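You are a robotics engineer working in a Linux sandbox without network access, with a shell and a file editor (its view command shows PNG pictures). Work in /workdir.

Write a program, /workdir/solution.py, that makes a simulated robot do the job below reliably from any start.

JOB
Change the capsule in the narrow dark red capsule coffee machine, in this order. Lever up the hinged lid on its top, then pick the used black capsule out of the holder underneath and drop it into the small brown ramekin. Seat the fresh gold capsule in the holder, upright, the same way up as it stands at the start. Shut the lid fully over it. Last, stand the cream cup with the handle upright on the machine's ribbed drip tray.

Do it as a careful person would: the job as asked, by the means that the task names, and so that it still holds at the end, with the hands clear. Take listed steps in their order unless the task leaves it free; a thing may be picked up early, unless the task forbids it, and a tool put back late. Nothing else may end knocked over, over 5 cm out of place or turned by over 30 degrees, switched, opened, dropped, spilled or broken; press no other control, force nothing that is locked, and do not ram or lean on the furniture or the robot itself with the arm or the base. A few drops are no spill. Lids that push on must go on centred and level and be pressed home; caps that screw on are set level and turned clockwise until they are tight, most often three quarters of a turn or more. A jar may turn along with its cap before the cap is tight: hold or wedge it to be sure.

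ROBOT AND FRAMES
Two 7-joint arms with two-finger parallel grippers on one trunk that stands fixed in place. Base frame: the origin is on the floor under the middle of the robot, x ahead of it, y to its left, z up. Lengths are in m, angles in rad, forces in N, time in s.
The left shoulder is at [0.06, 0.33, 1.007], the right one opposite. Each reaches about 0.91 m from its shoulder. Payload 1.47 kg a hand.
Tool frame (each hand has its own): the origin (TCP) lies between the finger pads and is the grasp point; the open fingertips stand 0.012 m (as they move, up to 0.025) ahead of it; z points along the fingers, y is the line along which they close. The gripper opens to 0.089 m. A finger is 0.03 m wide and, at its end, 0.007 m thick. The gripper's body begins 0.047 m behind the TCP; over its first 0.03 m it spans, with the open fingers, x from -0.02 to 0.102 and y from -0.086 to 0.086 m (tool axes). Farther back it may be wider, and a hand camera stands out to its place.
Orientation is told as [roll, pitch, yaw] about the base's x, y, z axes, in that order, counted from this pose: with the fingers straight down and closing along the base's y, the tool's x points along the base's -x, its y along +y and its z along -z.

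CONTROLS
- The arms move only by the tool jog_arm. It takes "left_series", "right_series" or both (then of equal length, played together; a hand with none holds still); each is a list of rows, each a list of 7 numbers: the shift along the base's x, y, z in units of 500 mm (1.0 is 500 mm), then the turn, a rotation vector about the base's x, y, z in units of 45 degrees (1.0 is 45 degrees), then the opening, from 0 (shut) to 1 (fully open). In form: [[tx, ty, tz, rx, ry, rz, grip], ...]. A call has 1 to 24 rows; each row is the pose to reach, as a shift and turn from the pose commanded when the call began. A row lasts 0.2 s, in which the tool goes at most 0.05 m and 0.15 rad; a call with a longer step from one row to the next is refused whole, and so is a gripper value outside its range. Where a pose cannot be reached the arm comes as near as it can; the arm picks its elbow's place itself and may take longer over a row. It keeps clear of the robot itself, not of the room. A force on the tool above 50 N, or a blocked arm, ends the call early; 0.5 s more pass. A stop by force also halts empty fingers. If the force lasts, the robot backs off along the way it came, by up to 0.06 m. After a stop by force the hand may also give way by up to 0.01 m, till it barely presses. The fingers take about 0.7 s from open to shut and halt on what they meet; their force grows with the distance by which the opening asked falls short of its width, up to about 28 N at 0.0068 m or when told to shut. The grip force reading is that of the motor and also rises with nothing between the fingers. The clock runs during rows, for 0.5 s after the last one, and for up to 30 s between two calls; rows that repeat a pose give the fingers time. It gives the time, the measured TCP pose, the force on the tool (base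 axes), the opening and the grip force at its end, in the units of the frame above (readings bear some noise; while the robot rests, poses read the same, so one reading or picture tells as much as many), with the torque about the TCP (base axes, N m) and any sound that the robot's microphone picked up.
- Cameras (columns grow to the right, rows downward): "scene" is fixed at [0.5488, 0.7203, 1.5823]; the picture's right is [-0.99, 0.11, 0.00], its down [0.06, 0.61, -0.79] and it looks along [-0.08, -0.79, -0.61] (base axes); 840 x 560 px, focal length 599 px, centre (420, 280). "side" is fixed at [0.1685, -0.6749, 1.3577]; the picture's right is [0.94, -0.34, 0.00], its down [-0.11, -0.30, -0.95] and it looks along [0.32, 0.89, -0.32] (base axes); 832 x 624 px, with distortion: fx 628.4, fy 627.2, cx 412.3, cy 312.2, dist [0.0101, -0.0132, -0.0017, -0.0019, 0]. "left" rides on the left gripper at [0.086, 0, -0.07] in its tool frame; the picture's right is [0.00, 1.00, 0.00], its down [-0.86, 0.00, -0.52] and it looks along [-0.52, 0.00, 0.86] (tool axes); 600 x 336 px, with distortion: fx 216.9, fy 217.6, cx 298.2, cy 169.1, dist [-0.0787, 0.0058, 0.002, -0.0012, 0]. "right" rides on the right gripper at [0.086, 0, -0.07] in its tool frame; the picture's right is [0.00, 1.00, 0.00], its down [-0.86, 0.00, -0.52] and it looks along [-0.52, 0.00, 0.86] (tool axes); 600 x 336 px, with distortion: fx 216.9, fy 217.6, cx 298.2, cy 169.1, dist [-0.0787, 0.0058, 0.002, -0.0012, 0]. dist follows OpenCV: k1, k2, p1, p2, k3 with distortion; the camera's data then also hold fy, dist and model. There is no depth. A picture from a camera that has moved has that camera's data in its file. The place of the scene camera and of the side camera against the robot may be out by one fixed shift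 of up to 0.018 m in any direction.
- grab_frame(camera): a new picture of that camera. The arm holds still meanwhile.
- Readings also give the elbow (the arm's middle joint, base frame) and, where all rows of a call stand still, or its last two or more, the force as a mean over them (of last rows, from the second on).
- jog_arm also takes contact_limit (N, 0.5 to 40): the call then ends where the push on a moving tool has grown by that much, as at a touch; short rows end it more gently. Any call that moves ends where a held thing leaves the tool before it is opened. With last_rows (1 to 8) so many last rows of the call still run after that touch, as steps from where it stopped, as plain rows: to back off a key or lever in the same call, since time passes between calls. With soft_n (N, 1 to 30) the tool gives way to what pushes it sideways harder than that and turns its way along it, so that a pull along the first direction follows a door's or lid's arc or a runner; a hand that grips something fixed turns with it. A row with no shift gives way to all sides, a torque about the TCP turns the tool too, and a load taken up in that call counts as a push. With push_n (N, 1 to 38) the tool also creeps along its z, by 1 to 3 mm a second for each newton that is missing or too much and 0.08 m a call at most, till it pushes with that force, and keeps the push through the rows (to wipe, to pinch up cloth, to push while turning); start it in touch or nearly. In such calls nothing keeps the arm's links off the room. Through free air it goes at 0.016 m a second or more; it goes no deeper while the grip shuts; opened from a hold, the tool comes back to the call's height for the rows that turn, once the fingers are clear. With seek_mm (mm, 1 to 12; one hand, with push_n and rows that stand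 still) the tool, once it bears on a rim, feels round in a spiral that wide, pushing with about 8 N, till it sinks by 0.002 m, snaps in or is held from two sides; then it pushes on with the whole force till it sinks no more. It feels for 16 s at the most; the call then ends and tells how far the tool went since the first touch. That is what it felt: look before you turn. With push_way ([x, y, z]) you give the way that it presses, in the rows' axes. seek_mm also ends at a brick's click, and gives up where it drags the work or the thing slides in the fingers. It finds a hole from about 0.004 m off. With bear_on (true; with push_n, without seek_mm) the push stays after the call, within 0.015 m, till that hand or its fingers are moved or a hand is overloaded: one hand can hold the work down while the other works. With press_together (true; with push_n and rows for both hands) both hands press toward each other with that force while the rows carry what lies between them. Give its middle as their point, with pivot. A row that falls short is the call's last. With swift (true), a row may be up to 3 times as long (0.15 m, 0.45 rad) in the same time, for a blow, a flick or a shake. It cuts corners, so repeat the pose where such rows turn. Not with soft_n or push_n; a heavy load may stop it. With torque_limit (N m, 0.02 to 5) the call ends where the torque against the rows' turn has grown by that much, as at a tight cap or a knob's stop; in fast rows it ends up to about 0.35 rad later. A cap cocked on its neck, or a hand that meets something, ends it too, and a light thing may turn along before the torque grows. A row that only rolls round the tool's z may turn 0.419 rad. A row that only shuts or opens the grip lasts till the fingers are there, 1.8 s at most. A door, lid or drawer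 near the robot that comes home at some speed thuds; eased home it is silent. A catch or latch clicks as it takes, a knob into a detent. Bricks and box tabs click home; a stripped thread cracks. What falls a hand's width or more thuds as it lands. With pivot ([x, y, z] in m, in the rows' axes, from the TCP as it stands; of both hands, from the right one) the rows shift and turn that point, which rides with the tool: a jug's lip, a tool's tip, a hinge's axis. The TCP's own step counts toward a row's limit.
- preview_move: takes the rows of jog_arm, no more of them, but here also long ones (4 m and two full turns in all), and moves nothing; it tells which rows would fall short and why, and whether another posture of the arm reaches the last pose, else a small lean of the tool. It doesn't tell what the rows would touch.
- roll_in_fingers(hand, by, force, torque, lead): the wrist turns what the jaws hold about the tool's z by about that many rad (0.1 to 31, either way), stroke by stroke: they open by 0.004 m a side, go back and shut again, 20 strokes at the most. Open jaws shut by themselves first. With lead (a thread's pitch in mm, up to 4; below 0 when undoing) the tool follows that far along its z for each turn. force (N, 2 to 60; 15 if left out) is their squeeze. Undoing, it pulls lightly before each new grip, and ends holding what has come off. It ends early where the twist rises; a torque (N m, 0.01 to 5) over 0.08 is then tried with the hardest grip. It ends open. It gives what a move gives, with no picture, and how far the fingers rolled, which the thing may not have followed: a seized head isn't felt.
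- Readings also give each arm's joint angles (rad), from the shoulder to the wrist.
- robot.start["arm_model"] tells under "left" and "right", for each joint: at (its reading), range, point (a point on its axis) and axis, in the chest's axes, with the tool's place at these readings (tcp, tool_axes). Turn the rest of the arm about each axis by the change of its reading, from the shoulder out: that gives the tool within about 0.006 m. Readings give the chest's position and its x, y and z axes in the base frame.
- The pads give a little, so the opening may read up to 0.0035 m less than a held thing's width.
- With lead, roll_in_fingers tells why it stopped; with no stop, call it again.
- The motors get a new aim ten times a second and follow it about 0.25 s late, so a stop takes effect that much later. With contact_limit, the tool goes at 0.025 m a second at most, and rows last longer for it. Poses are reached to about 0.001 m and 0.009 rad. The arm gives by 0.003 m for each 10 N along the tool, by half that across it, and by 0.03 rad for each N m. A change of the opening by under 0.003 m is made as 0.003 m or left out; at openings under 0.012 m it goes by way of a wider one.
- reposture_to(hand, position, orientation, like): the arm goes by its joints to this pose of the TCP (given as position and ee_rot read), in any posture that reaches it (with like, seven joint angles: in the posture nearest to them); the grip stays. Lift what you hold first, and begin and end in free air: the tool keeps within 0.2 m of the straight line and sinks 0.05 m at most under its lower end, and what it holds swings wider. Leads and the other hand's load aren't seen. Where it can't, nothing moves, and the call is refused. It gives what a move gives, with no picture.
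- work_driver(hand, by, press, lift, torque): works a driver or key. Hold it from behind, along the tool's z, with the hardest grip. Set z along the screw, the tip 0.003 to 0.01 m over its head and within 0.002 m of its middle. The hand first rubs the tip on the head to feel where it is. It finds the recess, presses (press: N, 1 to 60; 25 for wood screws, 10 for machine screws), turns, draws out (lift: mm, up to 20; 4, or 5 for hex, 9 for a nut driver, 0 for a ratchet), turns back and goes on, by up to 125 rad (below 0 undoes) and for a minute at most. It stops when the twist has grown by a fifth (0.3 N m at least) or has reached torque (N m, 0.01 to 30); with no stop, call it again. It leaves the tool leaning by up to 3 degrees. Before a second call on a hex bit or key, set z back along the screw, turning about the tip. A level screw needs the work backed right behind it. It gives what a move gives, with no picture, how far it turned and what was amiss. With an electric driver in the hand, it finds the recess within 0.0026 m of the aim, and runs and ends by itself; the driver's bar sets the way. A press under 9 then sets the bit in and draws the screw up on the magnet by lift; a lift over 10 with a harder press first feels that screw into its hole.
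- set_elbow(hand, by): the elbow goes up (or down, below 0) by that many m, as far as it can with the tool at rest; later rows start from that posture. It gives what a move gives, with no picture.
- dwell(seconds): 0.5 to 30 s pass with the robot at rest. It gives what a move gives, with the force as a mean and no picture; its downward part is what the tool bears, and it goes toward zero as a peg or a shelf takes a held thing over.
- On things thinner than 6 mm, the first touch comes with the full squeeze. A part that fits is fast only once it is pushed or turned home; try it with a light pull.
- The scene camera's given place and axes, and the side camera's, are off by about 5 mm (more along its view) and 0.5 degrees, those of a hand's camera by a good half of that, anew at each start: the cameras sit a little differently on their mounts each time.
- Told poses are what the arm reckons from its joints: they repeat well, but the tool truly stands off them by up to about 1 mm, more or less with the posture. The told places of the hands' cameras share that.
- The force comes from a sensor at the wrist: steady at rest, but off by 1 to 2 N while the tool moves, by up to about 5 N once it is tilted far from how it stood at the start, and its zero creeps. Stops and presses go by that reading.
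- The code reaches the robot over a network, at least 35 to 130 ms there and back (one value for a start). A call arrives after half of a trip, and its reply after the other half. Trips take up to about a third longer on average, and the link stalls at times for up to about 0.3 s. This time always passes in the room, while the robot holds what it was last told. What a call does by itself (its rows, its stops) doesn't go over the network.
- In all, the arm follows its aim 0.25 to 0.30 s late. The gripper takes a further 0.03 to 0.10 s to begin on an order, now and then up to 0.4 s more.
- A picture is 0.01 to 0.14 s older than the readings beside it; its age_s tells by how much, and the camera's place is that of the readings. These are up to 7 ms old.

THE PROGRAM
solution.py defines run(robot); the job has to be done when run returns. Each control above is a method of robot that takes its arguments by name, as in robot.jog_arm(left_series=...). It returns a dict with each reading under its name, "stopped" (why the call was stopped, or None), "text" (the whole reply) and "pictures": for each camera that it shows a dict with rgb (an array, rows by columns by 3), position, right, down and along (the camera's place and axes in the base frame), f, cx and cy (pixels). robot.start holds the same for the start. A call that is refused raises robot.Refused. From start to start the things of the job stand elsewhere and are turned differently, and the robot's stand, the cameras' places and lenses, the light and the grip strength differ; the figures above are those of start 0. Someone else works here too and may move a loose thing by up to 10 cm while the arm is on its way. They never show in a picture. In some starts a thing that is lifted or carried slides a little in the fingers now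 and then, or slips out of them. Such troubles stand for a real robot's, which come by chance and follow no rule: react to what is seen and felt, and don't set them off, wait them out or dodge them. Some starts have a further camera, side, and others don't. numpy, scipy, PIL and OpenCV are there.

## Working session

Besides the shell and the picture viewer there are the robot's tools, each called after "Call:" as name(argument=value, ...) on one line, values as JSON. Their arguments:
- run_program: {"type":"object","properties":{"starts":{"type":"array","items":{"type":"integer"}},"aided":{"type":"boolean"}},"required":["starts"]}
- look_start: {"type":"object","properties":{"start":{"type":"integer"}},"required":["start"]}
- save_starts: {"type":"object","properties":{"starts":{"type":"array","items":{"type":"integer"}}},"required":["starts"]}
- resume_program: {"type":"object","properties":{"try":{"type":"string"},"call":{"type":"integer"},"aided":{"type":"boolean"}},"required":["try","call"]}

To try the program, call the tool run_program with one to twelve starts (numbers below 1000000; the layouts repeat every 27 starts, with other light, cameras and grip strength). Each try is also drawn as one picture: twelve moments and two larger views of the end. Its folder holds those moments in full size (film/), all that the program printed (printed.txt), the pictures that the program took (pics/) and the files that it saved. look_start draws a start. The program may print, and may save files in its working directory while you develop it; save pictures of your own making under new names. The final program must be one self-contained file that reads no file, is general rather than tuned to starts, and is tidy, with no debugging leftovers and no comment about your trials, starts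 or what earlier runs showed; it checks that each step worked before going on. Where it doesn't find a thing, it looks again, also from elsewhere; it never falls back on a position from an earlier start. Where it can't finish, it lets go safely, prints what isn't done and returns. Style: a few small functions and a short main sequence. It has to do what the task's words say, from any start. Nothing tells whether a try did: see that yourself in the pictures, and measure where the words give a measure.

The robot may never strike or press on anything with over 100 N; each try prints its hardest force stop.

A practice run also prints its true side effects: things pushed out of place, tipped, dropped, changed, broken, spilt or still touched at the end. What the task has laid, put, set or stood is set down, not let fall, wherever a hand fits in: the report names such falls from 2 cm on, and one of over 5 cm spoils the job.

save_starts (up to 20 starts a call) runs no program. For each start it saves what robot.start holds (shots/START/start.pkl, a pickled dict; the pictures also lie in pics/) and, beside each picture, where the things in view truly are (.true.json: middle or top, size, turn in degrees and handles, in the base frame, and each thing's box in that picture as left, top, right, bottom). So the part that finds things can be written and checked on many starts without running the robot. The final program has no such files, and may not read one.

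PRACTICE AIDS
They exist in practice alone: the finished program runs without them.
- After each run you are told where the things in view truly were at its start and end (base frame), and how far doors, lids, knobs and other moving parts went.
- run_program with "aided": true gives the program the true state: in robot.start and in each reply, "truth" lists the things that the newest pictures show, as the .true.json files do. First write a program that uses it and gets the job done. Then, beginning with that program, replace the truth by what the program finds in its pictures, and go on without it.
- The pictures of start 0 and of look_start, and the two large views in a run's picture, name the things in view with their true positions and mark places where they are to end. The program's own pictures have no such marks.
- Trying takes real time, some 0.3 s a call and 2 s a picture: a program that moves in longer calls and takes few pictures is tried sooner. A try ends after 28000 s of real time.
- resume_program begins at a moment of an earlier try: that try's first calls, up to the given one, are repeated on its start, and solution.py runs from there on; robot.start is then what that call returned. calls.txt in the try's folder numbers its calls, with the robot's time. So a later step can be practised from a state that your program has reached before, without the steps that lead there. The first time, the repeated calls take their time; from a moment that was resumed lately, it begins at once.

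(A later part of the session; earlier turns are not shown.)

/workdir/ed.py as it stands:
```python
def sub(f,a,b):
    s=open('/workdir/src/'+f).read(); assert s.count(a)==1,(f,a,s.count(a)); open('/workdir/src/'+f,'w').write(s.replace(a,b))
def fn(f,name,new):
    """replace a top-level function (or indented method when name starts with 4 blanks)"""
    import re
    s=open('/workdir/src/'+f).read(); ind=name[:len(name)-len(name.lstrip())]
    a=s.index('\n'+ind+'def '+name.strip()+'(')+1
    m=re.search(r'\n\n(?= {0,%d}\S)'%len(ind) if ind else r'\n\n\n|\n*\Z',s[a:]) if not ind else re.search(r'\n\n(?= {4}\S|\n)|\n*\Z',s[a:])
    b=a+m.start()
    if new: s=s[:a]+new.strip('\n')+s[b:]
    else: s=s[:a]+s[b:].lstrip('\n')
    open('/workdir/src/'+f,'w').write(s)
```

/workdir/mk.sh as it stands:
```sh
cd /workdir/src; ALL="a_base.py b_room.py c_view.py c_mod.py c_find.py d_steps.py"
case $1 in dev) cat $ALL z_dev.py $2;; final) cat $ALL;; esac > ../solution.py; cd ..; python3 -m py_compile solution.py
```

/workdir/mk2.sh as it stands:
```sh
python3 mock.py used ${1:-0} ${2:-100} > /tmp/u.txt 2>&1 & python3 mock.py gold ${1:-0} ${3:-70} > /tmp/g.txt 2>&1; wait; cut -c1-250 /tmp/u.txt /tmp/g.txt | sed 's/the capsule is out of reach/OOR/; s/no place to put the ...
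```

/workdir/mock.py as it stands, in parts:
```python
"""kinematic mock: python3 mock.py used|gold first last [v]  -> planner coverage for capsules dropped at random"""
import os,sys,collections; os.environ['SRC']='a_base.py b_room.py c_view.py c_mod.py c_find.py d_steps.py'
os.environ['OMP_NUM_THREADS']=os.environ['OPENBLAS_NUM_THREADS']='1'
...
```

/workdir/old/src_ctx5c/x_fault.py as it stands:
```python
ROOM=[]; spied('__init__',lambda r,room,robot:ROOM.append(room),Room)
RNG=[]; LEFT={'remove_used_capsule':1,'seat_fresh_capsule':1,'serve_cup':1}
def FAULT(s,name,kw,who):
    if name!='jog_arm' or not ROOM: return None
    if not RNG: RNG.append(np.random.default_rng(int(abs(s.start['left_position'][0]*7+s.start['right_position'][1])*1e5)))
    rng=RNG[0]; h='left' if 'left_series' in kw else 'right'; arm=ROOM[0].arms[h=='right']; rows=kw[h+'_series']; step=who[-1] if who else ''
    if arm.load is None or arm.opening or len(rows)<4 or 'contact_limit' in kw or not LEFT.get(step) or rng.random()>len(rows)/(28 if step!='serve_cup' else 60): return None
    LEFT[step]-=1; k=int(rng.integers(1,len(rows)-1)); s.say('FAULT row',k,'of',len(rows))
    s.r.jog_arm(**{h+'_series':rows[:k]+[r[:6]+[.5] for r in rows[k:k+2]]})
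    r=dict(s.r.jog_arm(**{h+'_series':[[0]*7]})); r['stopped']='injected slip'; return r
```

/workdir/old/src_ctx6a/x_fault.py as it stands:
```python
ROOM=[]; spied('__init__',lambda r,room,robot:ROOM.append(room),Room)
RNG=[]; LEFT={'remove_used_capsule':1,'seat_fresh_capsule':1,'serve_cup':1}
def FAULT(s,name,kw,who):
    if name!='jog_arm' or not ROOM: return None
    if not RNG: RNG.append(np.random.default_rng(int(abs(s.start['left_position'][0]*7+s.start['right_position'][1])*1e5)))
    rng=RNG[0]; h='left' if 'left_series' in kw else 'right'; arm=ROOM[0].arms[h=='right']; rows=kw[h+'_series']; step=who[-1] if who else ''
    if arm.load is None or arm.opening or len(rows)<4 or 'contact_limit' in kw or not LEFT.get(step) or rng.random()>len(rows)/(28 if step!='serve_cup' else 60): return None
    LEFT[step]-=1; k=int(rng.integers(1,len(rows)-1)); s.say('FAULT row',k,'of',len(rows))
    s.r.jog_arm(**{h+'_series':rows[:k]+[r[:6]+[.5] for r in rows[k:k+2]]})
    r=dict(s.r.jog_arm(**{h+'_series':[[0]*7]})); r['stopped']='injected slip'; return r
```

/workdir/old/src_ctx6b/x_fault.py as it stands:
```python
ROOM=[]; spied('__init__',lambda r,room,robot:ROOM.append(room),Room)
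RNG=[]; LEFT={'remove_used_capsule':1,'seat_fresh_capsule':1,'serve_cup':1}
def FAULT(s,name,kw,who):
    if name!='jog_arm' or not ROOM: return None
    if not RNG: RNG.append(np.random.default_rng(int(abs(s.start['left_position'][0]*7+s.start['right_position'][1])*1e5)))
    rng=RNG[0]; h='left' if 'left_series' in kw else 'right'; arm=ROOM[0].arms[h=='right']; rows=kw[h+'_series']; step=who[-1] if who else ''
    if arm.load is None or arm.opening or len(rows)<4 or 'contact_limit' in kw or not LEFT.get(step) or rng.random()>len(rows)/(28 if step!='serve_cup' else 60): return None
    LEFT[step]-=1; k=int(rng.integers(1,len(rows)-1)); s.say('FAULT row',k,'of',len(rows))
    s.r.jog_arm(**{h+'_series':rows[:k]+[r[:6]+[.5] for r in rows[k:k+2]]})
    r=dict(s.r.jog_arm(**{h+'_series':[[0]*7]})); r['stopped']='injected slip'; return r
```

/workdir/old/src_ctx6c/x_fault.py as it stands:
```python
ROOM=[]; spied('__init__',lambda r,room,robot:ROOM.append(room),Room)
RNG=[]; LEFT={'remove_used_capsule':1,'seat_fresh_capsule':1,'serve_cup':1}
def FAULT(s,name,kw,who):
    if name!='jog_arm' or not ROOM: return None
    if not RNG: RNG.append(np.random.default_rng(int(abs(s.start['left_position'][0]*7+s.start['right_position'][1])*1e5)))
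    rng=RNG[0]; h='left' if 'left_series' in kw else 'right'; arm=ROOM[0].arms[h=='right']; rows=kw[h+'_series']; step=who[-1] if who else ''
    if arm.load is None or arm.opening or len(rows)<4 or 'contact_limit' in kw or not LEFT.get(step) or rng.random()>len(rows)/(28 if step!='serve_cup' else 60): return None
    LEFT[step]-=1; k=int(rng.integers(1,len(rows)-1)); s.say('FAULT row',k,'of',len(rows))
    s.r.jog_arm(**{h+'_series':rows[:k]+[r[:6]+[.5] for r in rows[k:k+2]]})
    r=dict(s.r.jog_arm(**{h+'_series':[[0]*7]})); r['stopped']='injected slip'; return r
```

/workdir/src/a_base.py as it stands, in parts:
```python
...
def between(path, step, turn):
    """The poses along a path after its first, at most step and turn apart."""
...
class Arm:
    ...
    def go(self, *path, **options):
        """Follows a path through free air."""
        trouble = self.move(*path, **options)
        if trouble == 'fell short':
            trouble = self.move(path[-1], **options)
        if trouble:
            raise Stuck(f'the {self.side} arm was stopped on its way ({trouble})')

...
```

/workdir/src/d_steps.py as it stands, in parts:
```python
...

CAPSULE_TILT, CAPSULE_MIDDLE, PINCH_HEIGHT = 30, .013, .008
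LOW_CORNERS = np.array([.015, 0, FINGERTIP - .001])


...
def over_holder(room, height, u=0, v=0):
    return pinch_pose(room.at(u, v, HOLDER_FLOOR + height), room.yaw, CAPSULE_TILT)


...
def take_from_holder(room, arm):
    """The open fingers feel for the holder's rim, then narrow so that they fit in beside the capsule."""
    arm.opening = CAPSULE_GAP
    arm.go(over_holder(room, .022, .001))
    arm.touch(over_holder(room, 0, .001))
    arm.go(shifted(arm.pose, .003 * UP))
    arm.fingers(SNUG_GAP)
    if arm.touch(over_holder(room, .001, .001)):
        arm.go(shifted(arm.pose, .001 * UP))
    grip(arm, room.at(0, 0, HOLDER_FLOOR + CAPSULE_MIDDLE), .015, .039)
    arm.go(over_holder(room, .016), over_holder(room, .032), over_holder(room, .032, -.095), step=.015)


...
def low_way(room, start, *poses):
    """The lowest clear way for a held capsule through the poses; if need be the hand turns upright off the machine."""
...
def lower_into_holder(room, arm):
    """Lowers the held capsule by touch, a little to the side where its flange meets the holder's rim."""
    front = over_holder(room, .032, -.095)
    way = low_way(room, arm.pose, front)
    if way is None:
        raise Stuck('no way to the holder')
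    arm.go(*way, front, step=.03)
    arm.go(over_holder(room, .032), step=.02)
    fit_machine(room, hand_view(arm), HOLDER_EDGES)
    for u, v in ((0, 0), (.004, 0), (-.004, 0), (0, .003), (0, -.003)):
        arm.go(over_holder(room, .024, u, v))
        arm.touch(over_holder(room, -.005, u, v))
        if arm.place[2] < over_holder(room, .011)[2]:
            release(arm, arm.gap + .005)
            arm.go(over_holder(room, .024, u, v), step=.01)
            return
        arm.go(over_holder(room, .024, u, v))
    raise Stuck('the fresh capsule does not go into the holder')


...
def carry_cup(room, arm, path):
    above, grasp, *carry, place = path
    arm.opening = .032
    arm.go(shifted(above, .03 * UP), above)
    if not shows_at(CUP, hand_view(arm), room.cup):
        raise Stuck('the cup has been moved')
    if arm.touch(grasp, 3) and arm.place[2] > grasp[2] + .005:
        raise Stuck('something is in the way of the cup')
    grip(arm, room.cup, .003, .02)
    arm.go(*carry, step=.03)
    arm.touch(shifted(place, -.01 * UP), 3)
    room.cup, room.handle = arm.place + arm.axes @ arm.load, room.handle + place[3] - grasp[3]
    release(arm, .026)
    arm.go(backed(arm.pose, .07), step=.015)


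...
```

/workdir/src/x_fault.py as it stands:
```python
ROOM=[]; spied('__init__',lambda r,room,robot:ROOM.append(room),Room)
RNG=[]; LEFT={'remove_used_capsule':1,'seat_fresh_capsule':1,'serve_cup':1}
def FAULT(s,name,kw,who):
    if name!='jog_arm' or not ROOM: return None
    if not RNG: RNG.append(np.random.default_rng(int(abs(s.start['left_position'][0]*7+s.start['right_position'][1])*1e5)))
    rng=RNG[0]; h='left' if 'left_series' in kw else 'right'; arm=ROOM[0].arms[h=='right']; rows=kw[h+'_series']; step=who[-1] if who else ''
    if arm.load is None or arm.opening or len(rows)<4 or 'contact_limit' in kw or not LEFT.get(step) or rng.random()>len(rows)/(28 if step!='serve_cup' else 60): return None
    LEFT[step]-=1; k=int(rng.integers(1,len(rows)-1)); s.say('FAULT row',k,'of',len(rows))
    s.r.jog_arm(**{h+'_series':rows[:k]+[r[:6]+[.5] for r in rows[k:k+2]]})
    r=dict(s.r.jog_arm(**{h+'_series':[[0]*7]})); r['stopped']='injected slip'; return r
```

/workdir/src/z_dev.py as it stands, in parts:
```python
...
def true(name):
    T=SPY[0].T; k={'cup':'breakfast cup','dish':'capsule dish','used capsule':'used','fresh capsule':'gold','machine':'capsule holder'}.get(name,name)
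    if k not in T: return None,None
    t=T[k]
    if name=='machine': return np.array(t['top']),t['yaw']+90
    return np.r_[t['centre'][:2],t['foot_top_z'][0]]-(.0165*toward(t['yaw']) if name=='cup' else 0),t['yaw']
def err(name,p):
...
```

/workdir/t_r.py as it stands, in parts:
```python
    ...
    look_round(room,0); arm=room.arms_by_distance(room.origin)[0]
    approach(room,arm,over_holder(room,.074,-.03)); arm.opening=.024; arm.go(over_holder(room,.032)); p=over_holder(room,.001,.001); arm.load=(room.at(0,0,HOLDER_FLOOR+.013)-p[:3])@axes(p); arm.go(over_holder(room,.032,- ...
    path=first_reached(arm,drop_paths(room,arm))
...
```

```bash
cd /workdir && cat runs/01[6-9]*/log.txt runs/02*/log.txt | grep "LID" | awk '$3>20{printf "%d\n",$2}' | sort -n | uniq -c | tr -s ' ' | tr '\n' ';'; echo; cat runs/01[6-9]*/log.txt runs/02*/log.txt | grep "LID" | awk '$3>20 && $2<74{printf "%s/%s ",$2,$3}'; echo;  cat runs/01[6-9]*/log.txt runs/02*/log.txt | grep "LID" | awk '$3<20{printf "%d\n",$2}' | sort -n | uniq -c | tr -s ' ' | tr '\n' ';'; echo; grep "shut_lid\|pinch_bar" runs/024_start25/log.txt | sed -n '8,14p' | sed 's/q \[[^]]*\]//' | cut -c1-150; grep -n "pinch_bar\|swing_lid" runs/022_start104/log.txt | head -7 | cut -c1-160;  grep -n "pinch_bar" runs/024_start25/log.txt | head -2 | cut -c1-160
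```

```text
 1 60; 1 63; 1 64; 1 69; 1 71; 3 72; 1 73; 8 74; 12 75; 13 76; 12 77; 13 78; 7 79; 10 80;
60/63.0 72/79.1 73/79.1 71/79.0 69/79.0 72/80.0 72/80.0 63/63.9 64/64.3 
 134 1; 16 2; 2 3; 12 4; 3 5;
143 209.3 jog l withdraw<pinch_bar [0.5848 0.0421 1.1696] F [ 0.2  0.3 -0.4] o 1 g 0.0884    
145 211.9 jog l withdraw<pinch_bar [0.3305 0.2804 1.2494] F [0.1 0.7 0.1] o 1 g 0.0884    
146 217.2 jog l pinch_bar<shut_lid [0.6187 0.1249 1.2585] F [ 0.2  0.2 -0.4] o 1 g 0.0325    
147 219.2 jog l pinch_bar<shut_lid [0.7303 0.0646 1.2333] F [-1.4  2.5  2.6] o 1 g 0.0328    ne lid68.5
148 221.2 jog l pinch_bar<shut_lid [0.7548 0.0475 1.2103] F [ 0.4  0.2 -0.1] o 1 g 0.0325    ne lid78.1
149 222.1 jog l fingers<pinch_bar [0.7549 0.0474 1.2099] F [ 0.3  0.3 -0.3] o 1 g 0.0164    
150 223.1 jog l fingers<pinch_bar [0.7549 0.0472 1.2104] F [0.7 0.4 0.1] o 1 g 0.0099    ne lid79.1
33:34 56.2 jog l pinch_bar<open_lid [0.4893 0.1812 1.1452] F [-1.1 -0.3  0.3] o 1 g 0.0324 q [ 0.4 -0.7 -0.1  2.6 -0.5  0.3 -1.4]   
34:35 59.2 jog l pinch_bar<open_lid [0.6191 0.1084 1.0954] F [-0.9 -0.3  0.1] o 0 g 0.0324 q [-0.3  0.4  0.8  2.4 -0.  -1.1 -1.8]   
35:36 61.2 jog l pinch_bar<open_lid [0.6503 0.0942 1.0976] F [-1.5 -0.4 -0.1] o 1 g 0.0324 q [-0.3  0.4  0.7  2.3 -0.  -1.1 -1.9]   
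36:37 62.2 jog l fingers<pinch_bar [0.6504 0.0944 1.0975] F [-1.3 -0.5  0.2] o 1 g 0.0163 q [-0.3  0.4  0.7  2.3 -0.  -1.1 -1.9]   
37:38 64.1 jog l fingers<pinch_bar [0.6506 0.0945 1.0967] F [-1.3 -0.8 -2.1] o 1 g 0.0099 q [-0.3  0.4  0.7  2.3 -0.  -1.1 -1.9]   ne lid0.0
42:43 73.4 jog l swing_lid<open_lid [0.7495 0.0945 1.2146] F [-5.7  3.1 -5.2] o 31 g 0.0099 q [-0.4  0.4  0.9  1.4 -0.3  0.5 -1.3]   ne lid80.0
182:166 256.4 jog l withdraw<pinch_bar [0.5809 0.0884 1.1698] F [-0.7 -0.4  0.3] o 0 g 0.0883 q [ 0.8 -0.1 -0.2  1.8 -0.4  0.9 -2.5]   
28:28 40.3 jog l pinch_bar<open_lid [0.4924 0.151  1.1456] F [ 0.   0.2 -0.1] o 1 g 0.032 q [ 0.5 -0.6 -0.1  2.5 -0.6  0.3 -1.3]   
29:29 44.0 jog l pinch_bar<open_lid [0.622  0.0629 1.0959] F [0.  0.1 0. ] o 0 g 0.032 q [-1.8 -0.6  2.1  2.3 -0.1 -1.1 -1. ]   
```

```bash
cd /workdir && python3 - <<'E'
from ed import *
sub('d_steps.py',"CAPSULE_TILT, CAPSULE_MIDDLE, PINCH_HEIGHT = 30, .013, .008\n","CAPSULE_TILT, CAPSULE_MIDDLE, PINCH_HEIGHT = 30, .013, .008\nLIFT, FRONT = .032, -.115  # a capsule passes this high over the holder's floor, and goes up and down at this u\n")
sub('d_steps.py',"""    arm.go(over_holder(room, .016), over_holder(room, .032), over_holder(room, .032, -.095), step=.015)
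""","""    arm.go(*between([arm.pose, lifted], .009, 5), *between([lifted, front], .017, 5), *lowered, step=.03)
""")
sub('d_steps.py',"""fit in beside the capsule.\"\"\"
""","""fit in beside the capsule.\"\"\"
    lifted, front = over_holder(room, LIFT), over_holder(room, LIFT, FRONT)
    lowered = (low_way(room, front, front) or [])[:1]
""")
sub('d_steps.py',"""    front = over_holder(room, .032, -.095)
""","""    front = over_holder(room, LIFT, FRONT)
""")
sub('d_steps.py',"""    arm.go(*way, front, step=.03)
    arm.go(over_holder(room, .032), step=.02)
""","""    arm.go(*way, step=.025)
    arm.go(front, *between([front, over_holder(room, LIFT)], .02, 5), step=.03)
""")
sub('d_steps.py',"    arm.go(*carry, step=.03)\n","    arm.go(*carry, step=.008)\n")
E
sed -i 's/over_holder(room,.032,-.095)/low_way(room,over_holder(room,LIFT,FRONT),over_holder(room,LIFT,FRONT))[0]/' t_r.py
python3 t_r.py 0 54 .1 > /tmp/o1 2>&1 & python3 t_r.py 0 27 0; wait; cat /tmp/o1; sh mk2.sh 0 1 54
```

```text
{'n': 1, 'ok': 1, 'hit': 0, 'picks': 1, 't': 38, 'prev': 10}
4 OK L u-0.060 v0.103 h136 dish0.089 ram0.232 10 {'the fingers have missed': 3, 'INWAYe': 3, 'NOPLACE': 1} {'finger-dish@let_go': 1, 'body-fixed3@approach<pick_up<sea'
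6 OK L u-0.290 v0.015 h119 dish0.206 ram0.092 2 {} {'finger-cup@approach<close_views<examine': 1}
23 OK L u-0.163 v-0.225 h307 dish0.376 ram0.207 6 {'OOR': 3} {'finger-cup@fingers<grip<pick_up': 1, 'finger-cup@pick_up': 2, 'finger-cup@set_down
33 OK L u-0.125 v0.035 h129 dish0.116 ram0.115 4 {} {'finger-cup@approach<close_views<examine': 2}
34 FAIL L u-0.006 v0.083 h284 dish0.146 ram0.389 10 {'OOR': 10} {}
{'n': 54, 'ok': 53, 'hit': 4, 'picks': 122, 't': 6355, 'prev': 1406}
```

```bash
cd /workdir && sh mk.sh dev x_fault.py && cp -r src old/src_ctx6d
```

```text
(no output)
```

Call:
run_program(starts=[12,25,3,14,22,8], aided=true)

```text
start 12: the program ran to its end; ended at 444 s after 285 calls; force stops 0; side effects: none; picture: runs/025_start12/film.png
truly, at the start (base frame, m): capsule machine lid middle [0.673, 0.04, 1.097], turned to -0.0 degrees (shut 0.0, open 80.0); ramekin middle [0.588, -0.124, 0.881], turned 103.0 degrees; coffee capsule middle [0.51, 0.185, 0.877], turned 180.0 degrees; capsule holder top [0.685, 0.04, 1.065], turned -90.0 degrees; breakfast cup middle [0.459, -0.128, 0.898], turned -110.0 degrees; capsule machine drip tray top [0.672, 0.04, 0.88], turned -90.0 degrees
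truly, at the end (base frame, m): capsule machine lid middle [0.672, 0.042, 1.097], turned to -0.0 degrees (shut 0.0, open 80.0); coffee capsule middle [0.587, -0.119, 0.877], turned 124.0 degrees; ramekin middle [0.588, -0.124, 0.881], turned 103.0 degrees; coffee capsule middle [0.686, 0.043, 1.078], turned -177.0 degrees; capsule holder top [0.684, 0.042, 1.065], turned -90.0 degrees; breakfast cup middle [0.67, 0.033, 0.918], turned -64.0 degrees; capsule machine drip tray top [0.671, 0.042, 0.88], turned -90.0 degrees; blender lid middle [0.77, 0.34, 1.222], turned -90.0 degrees
truly, parts that move: capsule machine lid turns from 0 (shut) to 80 (open) degrees: -0 at the start, -0 to 80 on the way, -0 at the end; capsule machine power switch turns from 0 (shut) to 50 (open) degrees: 0 at the start, 0 to 0.1 on the way, 0.1 at the end; long coffee button slides from 0 (shut) to 3 (open) mm: -0 at the start, -0 to -0 on the way, -0 at the end; coffee machine switch turns from -7 (shut) to 7 (open) degrees: -7 at the start, -7 to -7 on the way, -7 at the end; coffee machine lid turns from 0 (shut) to 100 (open) degrees: -0 at the start, -0 to -0 on the way, -0 at the end; espresso button slides from 0 (shut) to 3 (open) mm: -0 at the start, -0 to -0 on the way, -0 at the end; candle drawer slides from 0 (shut) to 328 (open) mm: 0 at the start, 0 to 0 on the way, 0 at the end; blender speed dial turns from 0 (shut) to 120 (open) degrees: 0 at the start, 0 to 0 on the way, 0 at the end
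remove_used_capsule: the left arm was stopped on its way (injected slip)
seat_fresh_capsule: the fresh capsule does not show between the fingers
serve_cup: the right arm was stopped on its way (injected slip)
Done.
calls 283 previews 62 real 1092

start 25: the program ran to its end; ended at 773 s after 535 calls; force stops 0; side effects: capsule tipped; capsule was dropped, not set down; picture: runs/025_start25/film.png
truly, at the start (base frame, m): capsule machine lid middle [0.723, 0.04, 1.097], turned to -0.0 degrees (shut 0.0, open 80.0); ramekin middle [0.58, 0.01, 0.881], turned -38.0 degrees; coffee capsule middle [0.56, 0.185, 0.877], turned 180.0 degrees; capsule holder top [0.735, 0.04, 1.065], turned -90.0 degrees; breakfast cup middle [0.561, -0.264, 0.898], turned -98.0 degrees; capsule machine drip tray top [0.722, 0.04, 0.88], turned -90.0 degrees
truly, at the end (base frame, m): capsule machine lid middle [0.758, 0.041, 1.143], turned to 63.0 degrees (shut 0.0, open 80.0); coffee capsule middle [0.571, 0.01, 0.877], turned 164.0 degrees; ramekin middle [0.58, 0.01, 0.881], turned -38.0 degrees; coffee capsule middle [0.64, 0.043, 0.873], turned -16.0 degrees; capsule holder top [0.736, 0.041, 1.065], turned -90.0 degrees; breakfast cup middle [0.561, -0.264, 0.898], turned -98.0 degrees; capsule machine drip tray top [0.723, 0.041, 0.88], turned -90.0 degrees
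truly, parts that move: capsule machine lid turns from 0 (shut) to 80 (open) degrees: -0 at the start, -0 to 63.6 on the way, 63 at the end; coffee machine switch turns from -7 (shut) to 7 (open) degrees: -7 at the start, -7 to -7 on the way, -7 at the end; coffee machine lid turns from 0 (shut) to 100 (open) degrees: -0 at the start, -0 to -0 on the way, -0 at the end; kettle lid turns from 0 (shut) to 82 (open) degrees: -0 at the start, -0 to -0 on the way, -0 at the end; long coffee button slides from 0 (shut) to 3 (open) mm: -0 at the start, -0 to -0 on the way, -0 at the end; kettle switch turns from 0 (shut) to 14 (open) degrees: 0 at the start, 0 to 0 on the way, 0 at the end; candle drawer slides from 0 (shut) to 328 (open) mm: 0 at the start, 0 to 0 on the way, 0 at the end; espresso button slides from 0 (shut) to 3 (open) mm: -0 at the start, -0 to -0 on the way, -0 at the end
open_lid: the left arm was stopped on its way (fell short)
seat_fresh_capsule: the left arm was stopped on its way (injected slip)
seat_fresh_capsule: the capsule is out of reach
seat_fresh_capsule: the fresh capsule does not show between the fingers
seat_fresh_capsule: the fresh capsule does not show between the fingers
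seat_fresh_capsule: the fresh capsule does not show between the fingers
seat_fresh_capsule: the fresh capsule does not show between the fingers
seat_fresh_capsule: the fresh capsule does not show between the fingers
seat_fresh_capsule: the fresh capsule does not show between the fingers
seat_fresh_capsule: the capsule is out of reach
seat_fresh_capsule: the fresh capsule does not show between the fingers
Not done: seat fresh capsule, shut lid, serve cup
calls 534 previews 140 real 1667

start 3: the program ran to its end; ended at 416 s after 277 calls; force stops 0; side effects: none; picture: runs/025_start3/film.png
truly, at the start (base frame, m): capsule machine lid middle [0.673, 0.04, 1.097], turned to -0.0 degrees (shut 0.0, open 80.0); ramekin middle [0.586, -0.136, 0.881], turned 162.0 degrees; coffee capsule middle [0.51, 0.185, 0.877], turned 180.0 degrees; capsule holder top [0.685, 0.04, 1.065], turned -90.0 degrees; breakfast cup middle [0.496, -0.268, 0.898], turned 6.0 degrees; capsule machine drip tray top [0.672, 0.04, 0.88], turned -90.0 degrees
truly, at the end (base frame, m): capsule machine lid middle [0.673, 0.042, 1.097], turned to -0.0 degrees (shut 0.0, open 80.0); coffee capsule middle [0.584, -0.131, 0.876], turned -12.0 degrees; ramekin middle [0.586, -0.136, 0.881], turned 162.0 degrees; coffee capsule middle [0.687, 0.042, 1.078], turned 179.0 degrees; capsule holder top [0.685, 0.042, 1.065], turned -90.0 degrees; breakfast cup middle [0.668, 0.059, 0.918], turned 61.0 degrees; capsule machine drip tray top [0.672, 0.042, 0.88], turned -90.0 degrees; blender lid middle [0.77, 0.34, 1.222], turned -90.0 degrees
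truly, parts that move: capsule machine lid turns from 0 (shut) to 80 (open) degrees: -0 at the start, -0 to 80 on the way, -0 at the end; coffee machine switch turns from -7 (shut) to 7 (open) degrees: -7 at the start, -7 to -7 on the way, -7 at the end; coffee machine lid turns from 0 (shut) to 100 (open) degrees: -0 at the start, -0 to -0 on the way, -0 at the end; capsule machine power switch turns from 0 (shut) to 50 (open) degrees: 0 at the start, 0 to 0.1 on the way, 0.1 at the end; kettle lid turns from 0 (shut) to 82 (open) degrees: -0 at the start, -0 to -0 on the way, -0 at the end; long coffee button slides from 0 (shut) to 3 (open) mm: -0 at the start, -0 to -0 on the way, -0 at the end; candle drawer slides from 0 (shut) to 328 (open) mm: 0 at the start, 0 to 0 on the way, 0 at the end; kettle switch turns from 0 (shut) to 14 (open) degrees: 0 at the start, 0 to 0 on the way, 0 at the end
remove_used_capsule: the left arm was stopped on its way (injected slip)
serve_cup: the right arm was stopped on its way (injected slip)
Done.
calls 275 previews 64 real 1070

start 14: the program ran to its end; ended at 453 s after 309 calls; force stops 0; side effects: none; picture: runs/025_start14/film.png
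truly, at the start (base frame, m): capsule machine lid middle [0.673, 0.09, 1.097], turned to -0.0 degrees (shut 0.0, open 80.0); ramekin middle [0.494, 0.068, 0.881], turned -99.0 degrees; coffee capsule middle [0.51, 0.235, 0.877], turned 180.0 degrees; capsule holder top [0.685, 0.09, 1.065], turned -90.0 degrees; breakfast cup middle [0.549, -0.398, 0.898], turned -143.0 degrees; capsule machine drip tray top [0.672, 0.09, 0.88], turned -90.0 degrees
truly, at the end (base frame, m): capsule machine lid middle [0.673, 0.091, 1.097], turned to -0.0 degrees (shut 0.0, open 80.0); coffee capsule middle [0.498, 0.069, 0.877], turned 6.0 degrees; ramekin middle [0.494, 0.068, 0.881], turned -99.0 degrees; coffee capsule middle [0.686, 0.092, 1.078], turned -178.0 degrees; capsule holder top [0.685, 0.091, 1.065], turned -90.0 degrees; breakfast cup middle [0.655, 0.079, 0.918], turned -102.0 degrees; capsule machine drip tray top [0.672, 0.091, 0.88], turned -90.0 degrees; capsule dish middle [0.55, 0.24, 0.871], turned 180.0 degrees
truly, parts that move: capsule machine lid turns from 0 (shut) to 80 (open) degrees: -0 at the start, -0 to 80 on the way, -0 at the end; kettle lid turns from 0 (shut) to 82 (open) degrees: -0 at the start, -0 to -0 on the way, -0 at the end; kettle switch turns from 0 (shut) to 14 (open) degrees: 0 at the start, 0 to 0 on the way, 0 at the end; coffee machine switch turns from -7 (shut) to 7 (open) degrees: -7 at the start, -7 to -7 on the way, -7 at the end; coffee machine lid turns from 0 (shut) to 100 (open) degrees: -0 at the start, -0 to -0 on the way, -0 at the end; tea towel drawer slides from 0 (shut) to 328 (open) mm: -0 at the start, -0 to -0 on the way, -0 at the end; capsule machine power switch turns from 0 (shut) to 50 (open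) degrees: 0 at the start, 0 to 0.1 on the way, 0.1 at the end; espresso button slides from 0 (shut) to 3 (open) mm: -0 at the start, -0 to -0 on the way, -0 at the end
remove_used_capsule: the left arm was stopped on its way (injected slip)
remove_used_capsule: the used capsule does not show between the fingers
serve_cup: the right arm was stopped on its way (injected slip)
Done.
calls 307 previews 71 real 1130

start 22: the program ran to its end; ended at 339 s after 214 calls; force stops 0; side effects: none; picture: runs/025_start22/film.png
truly, at the start (base frame, m): capsule machine lid middle [0.723, 0.04, 1.097], turned to -0.0 degrees (shut 0.0, open 80.0); ramekin middle [0.482, -0.204, 0.881], turned -46.0 degrees; coffee capsule middle [0.56, 0.185, 0.877], turned 180.0 degrees; capsule holder top [0.735, 0.04, 1.065], turned -90.0 degrees; breakfast cup middle [0.489, -0.4, 0.898], turned -74.0 degrees; capsule machine drip tray top [0.722, 0.04, 0.88], turned -90.0 degrees
truly, at the end (base frame, m): capsule machine lid middle [0.726, 0.041, 1.097], turned to -0.0 degrees (shut 0.0, open 80.0); coffee capsule middle [0.475, -0.199, 0.876], turned 129.0 degrees; ramekin middle [0.482, -0.204, 0.881], turned -46.0 degrees; coffee capsule middle [0.741, 0.041, 1.078], turned 177.0 degrees; capsule holder top [0.738, 0.041, 1.065], turned -90.0 degrees; breakfast cup middle [0.703, 0.021, 0.918], turned -47.0 degrees; capsule machine drip tray top [0.725, 0.041, 0.88], turned -90.0 degrees
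truly, parts that move: capsule machine lid turns from 0 (shut) to 80 (open) degrees: -0 at the start, -0 to 80 on the way, -0 at the end; coffee machine switch turns from -7 (shut) to 7 (open) degrees: -7 at the start, -7 to -7 on the way, -7 at the end; kettle switch turns from 0 (shut) to 14 (open) degrees: 0 at the start, 0 to 0 on the way, 0 at the end; kettle lid turns from 0 (shut) to 82 (open) degrees: -0 at the start, -0 to -0 on the way, -0 at the end; coffee machine lid turns from 0 (shut) to 100 (open) degrees: -0 at the start, -0 to -0 on the way, -0 at the end; tea towel drawer slides from 0 (shut) to 328 (open) mm: -0 at the start, -0 to -0 on the way, -0 at the end; candle drawer slides from 0 (shut) to 328 (open) mm: 0 at the start, 0 to 0 on the way, 0 at the end; long coffee button slides from 0 (shut) to 3 (open) mm: -0 at the start, -0 to -0 on the way, -0 at the end
remove_used_capsule: the left arm was stopped on its way (injected slip)
serve_cup: the right arm was stopped on its way (injected slip)
Done.
calls 212 previews 43 real 839

start 8: the program ran to its end; ended at 594 s after 408 calls; force stops 0; side effects: none; picture: runs/025_start8/film.png
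truly, at the start (base frame, m): capsule machine lid middle [0.673, 0.09, 1.097], turned to -0.0 degrees (shut 0.0, open 80.0); ramekin middle [0.53, 0.031, 0.881], turned -100.0 degrees; coffee capsule middle [0.51, 0.235, 0.877], turned 180.0 degrees; capsule holder top [0.685, 0.09, 1.065], turned -90.0 degrees; breakfast cup middle [0.505, -0.27, 0.898], turned 129.0 degrees; capsule machine drip tray top [0.672, 0.09, 0.88], turned -90.0 degrees
truly, at the end (base frame, m): capsule machine lid middle [0.672, 0.092, 1.097], turned to -0.0 degrees (shut 0.0, open 80.0); coffee capsule middle [0.522, 0.036, 0.876], turned 90.0 degrees; ramekin middle [0.53, 0.031, 0.881], turned -100.0 degrees; coffee capsule middle [0.686, 0.091, 1.078], turned 133.0 degrees; capsule holder top [0.684, 0.092, 1.065], turned -90.0 degrees; breakfast cup middle [0.644, 0.093, 0.918], turned 168.0 degrees; capsule machine drip tray top [0.671, 0.092, 0.88], turned -90.0 degrees; capsule dish middle [0.55, 0.24, 0.871], turned 180.0 degrees
truly, parts that move: capsule machine lid turns from 0 (shut) to 80 (open) degrees: -0 at the start, -0 to 80 on the way, -0 at the end; coffee machine switch turns from -7 (shut) to 7 (open) degrees: -7 at the start, -7 to -7 on the way, -7 at the end; coffee machine lid turns from 0 (shut) to 100 (open) degrees: -0 at the start, -0 to -0 on the way, -0 at the end; kettle lid turns from 0 (shut) to 82 (open) degrees: -0 at the start, -0 to -0 on the way, -0 at the end; kettle switch turns from 0 (shut) to 14 (open) degrees: 0 at the start, 0 to 0 on the way, 0 at the end; tea towel drawer slides from 0 (shut) to 328 (open) mm: -0 at the start, -0 to -0 on the way, -0 at the end; capsule machine power switch turns from 0 (shut) to 50 (open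) degrees: 0 at the start, 0 to 0.1 on the way, 0.1 at the end; long coffee button slides from 0 (shut) to 3 (open) mm: -0 at the start, -0 to -0 on the way, -0 at the end
remove_used_capsule: the left arm was stopped on its way (stopped in row 5 (left hand): the held thing left the tool; the commanded pose is now the measured one)
remove_used_capsule: the left arm was stopped on its way (injected slip)
seat_fresh_capsule: the left arm was stopped on its way (injected slip)
serve_cup: the right arm was stopped on its way (injected slip)
Done.
calls 405 previews 93 real 1466
```

```bash
cd /workdir; f=runs/025_start25/log.txt; n=$(grep -n FAULT $f | head -1 | cut -d: -f1); sed -n "$n,\$p" $f | grep -E "FAULT|ATT|STUCK|pick_up|gold\[" | sed 's/q \[[^]]*\]//; s/<[a-z_]*//; s/F \[[^]]*\]//; s/foot_top_z//' | cut -c1-150 | head -24; ls runs/025_start25 | grep -E "pick_up|examine" | tr '\n' ' '
```

```text
    FAULT row 6 of 12
114 177.3 jog l lower_into_holder [0.6573 0.0426 1.1331]  o 1 g 0.0  injected slip  gold[0.64,0.043,0.873]/109/-16.0
    STUCK the left arm was stopped on its way (injected slip)
    ATT fresh capsule L err [ 0.5 -3.1] 260.0 {'centre': [0.64, 0.043, 0.873], 'yaw': -16.0, 'tilt': 109, '': [0.845, 0.9]}
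    STUCK the capsule is out of reach
    ATT fresh capsule L err [ 0.  -2.9] 270.0 {'centre': [0.64, 0.043, 0.873], 'yaw': -16.0, 'tilt': 109, '': [0.845, 0.9]}
192 295.5 jog l pick_up [0.62   0.0341 0.9742]  o 0 g 0.0497    
193 296.6 jog l pick_up [0.6329 0.0377 0.9218]  o 0 g 0.0497    
194 pic 39 left pick_up 
    STUCK the fresh capsule does not show between the fingers
    ATT fresh capsule L err [ 0.5 -2.2] 270.0 {'centre': [0.64, 0.043, 0.873], 'yaw': -16.0, 'tilt': 109, '': [0.845, 0.9]}
242 365.7 jog l pick_up [0.6205 0.0357 0.9729]  o 1 g 0.0497    
243 366.6 jog l pick_up [0.6343 0.0382 0.9219]  o 1 g 0.0497    
244 pic 47 left pick_up 
    STUCK the fresh capsule does not show between the fingers
    ATT fresh capsule L err [ 0.5 -3. ] 270.0 {'centre': [0.64, 0.043, 0.873], 'yaw': -16.0, 'tilt': 109, '': [0.845, 0.9]}
286 432.2 jog l pick_up [0.621  0.0338 0.9744]  o 0 g 0.0497    
287 433.9 jog l pick_up [0.6343 0.0372 0.921 ]  o 0 g 0.0497    
288 pic 55 left pick_up 
    STUCK the fresh capsule does not show between the fingers
    ATT fresh capsule L err [ 0.5 -2.9] 270.0 {'centre': [0.64, 0.043, 0.873], 'yaw': -16.0, 'tilt': 109, '': [0.845, 0.9]}
337 498.5 jog l pick_up [0.6207 0.0342 0.9746]  o 1 g 0.0497    
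338 499.6 jog l pick_up [0.6344 0.0378 0.9215]  o 1 g 0.0497    
339 pic 63 left pick_up 
p23_examine_left.pkl p24_pick_up_left.pkl p31_examine_left.pkl p38_examine_left.pkl p39_pick_up_left.pkl p46_examine_left.pkl p47_pick_up_left.pkl p54_examine_left.pkl p55_pick_up_left.pkl p62_examine_left.pkl p63_pick_up_left.pkl p70_examine_left.pkl p71_pick_up_left.pkl p78_examine_left.pkl p79_pick_up_left.pkl p86_examine_left.pkl p93_examine_left.pkl p94_pick_up_left.pkl 
```

```bash
cd /workdir && ls && wc -l src/*.py && cat mk.sh && ls runs | tail -20
```

```text
__pycache__
cap.py
data.py
devlib.py
e.py
ed.py
geo.py
kin.py
lg.sh
lst.py
mk.sh
mk2.sh
mock.py
mont.py
old
pics
pl.py
plan_test.py
runs
shots
show.py
solution.py
src
start0
t.py
t_a.py
t_b.py
t_c.py
t_far.py
t_fp.py
t_g.py
t_h.py
t_i.py
t_k.py
t_l.py
t_lid.py
t_m.py
t_p.py
t_r.py
t_s.py
t_sh.py
t_u.py
t_v.py
t_v2.py
t_w.py
t_x.py
t_y.py
tab.py
tr.py
v
  180 src/a_base.py
  117 src/b_room.py
   95 src/c_find.py
  175 src/c_mod.py
  128 src/c_view.py
  512 src/d_steps.py
   10 src/x_fault.py
    9 src/x_resume.py
   79 src/z_dev.py
 1305 total
cd /workdir/src; ALL="a_base.py b_room.py c_view.py c_mod.py c_find.py d_steps.py"
case $1 in dev) cat $ALL z_dev.py $2;; final) cat $ALL;; esac > ../solution.py; cd ..; python3 -m py_compile solution.py
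023_start204
023_start205
023_start206
023_start207
023_start208
023_start209
023_start210
023_start211
024_start10
024_start12
024_start16
024_start19
024_start23
024_start25
025_start12
025_start14
025_start22
025_start25
025_start3
025_start8
```

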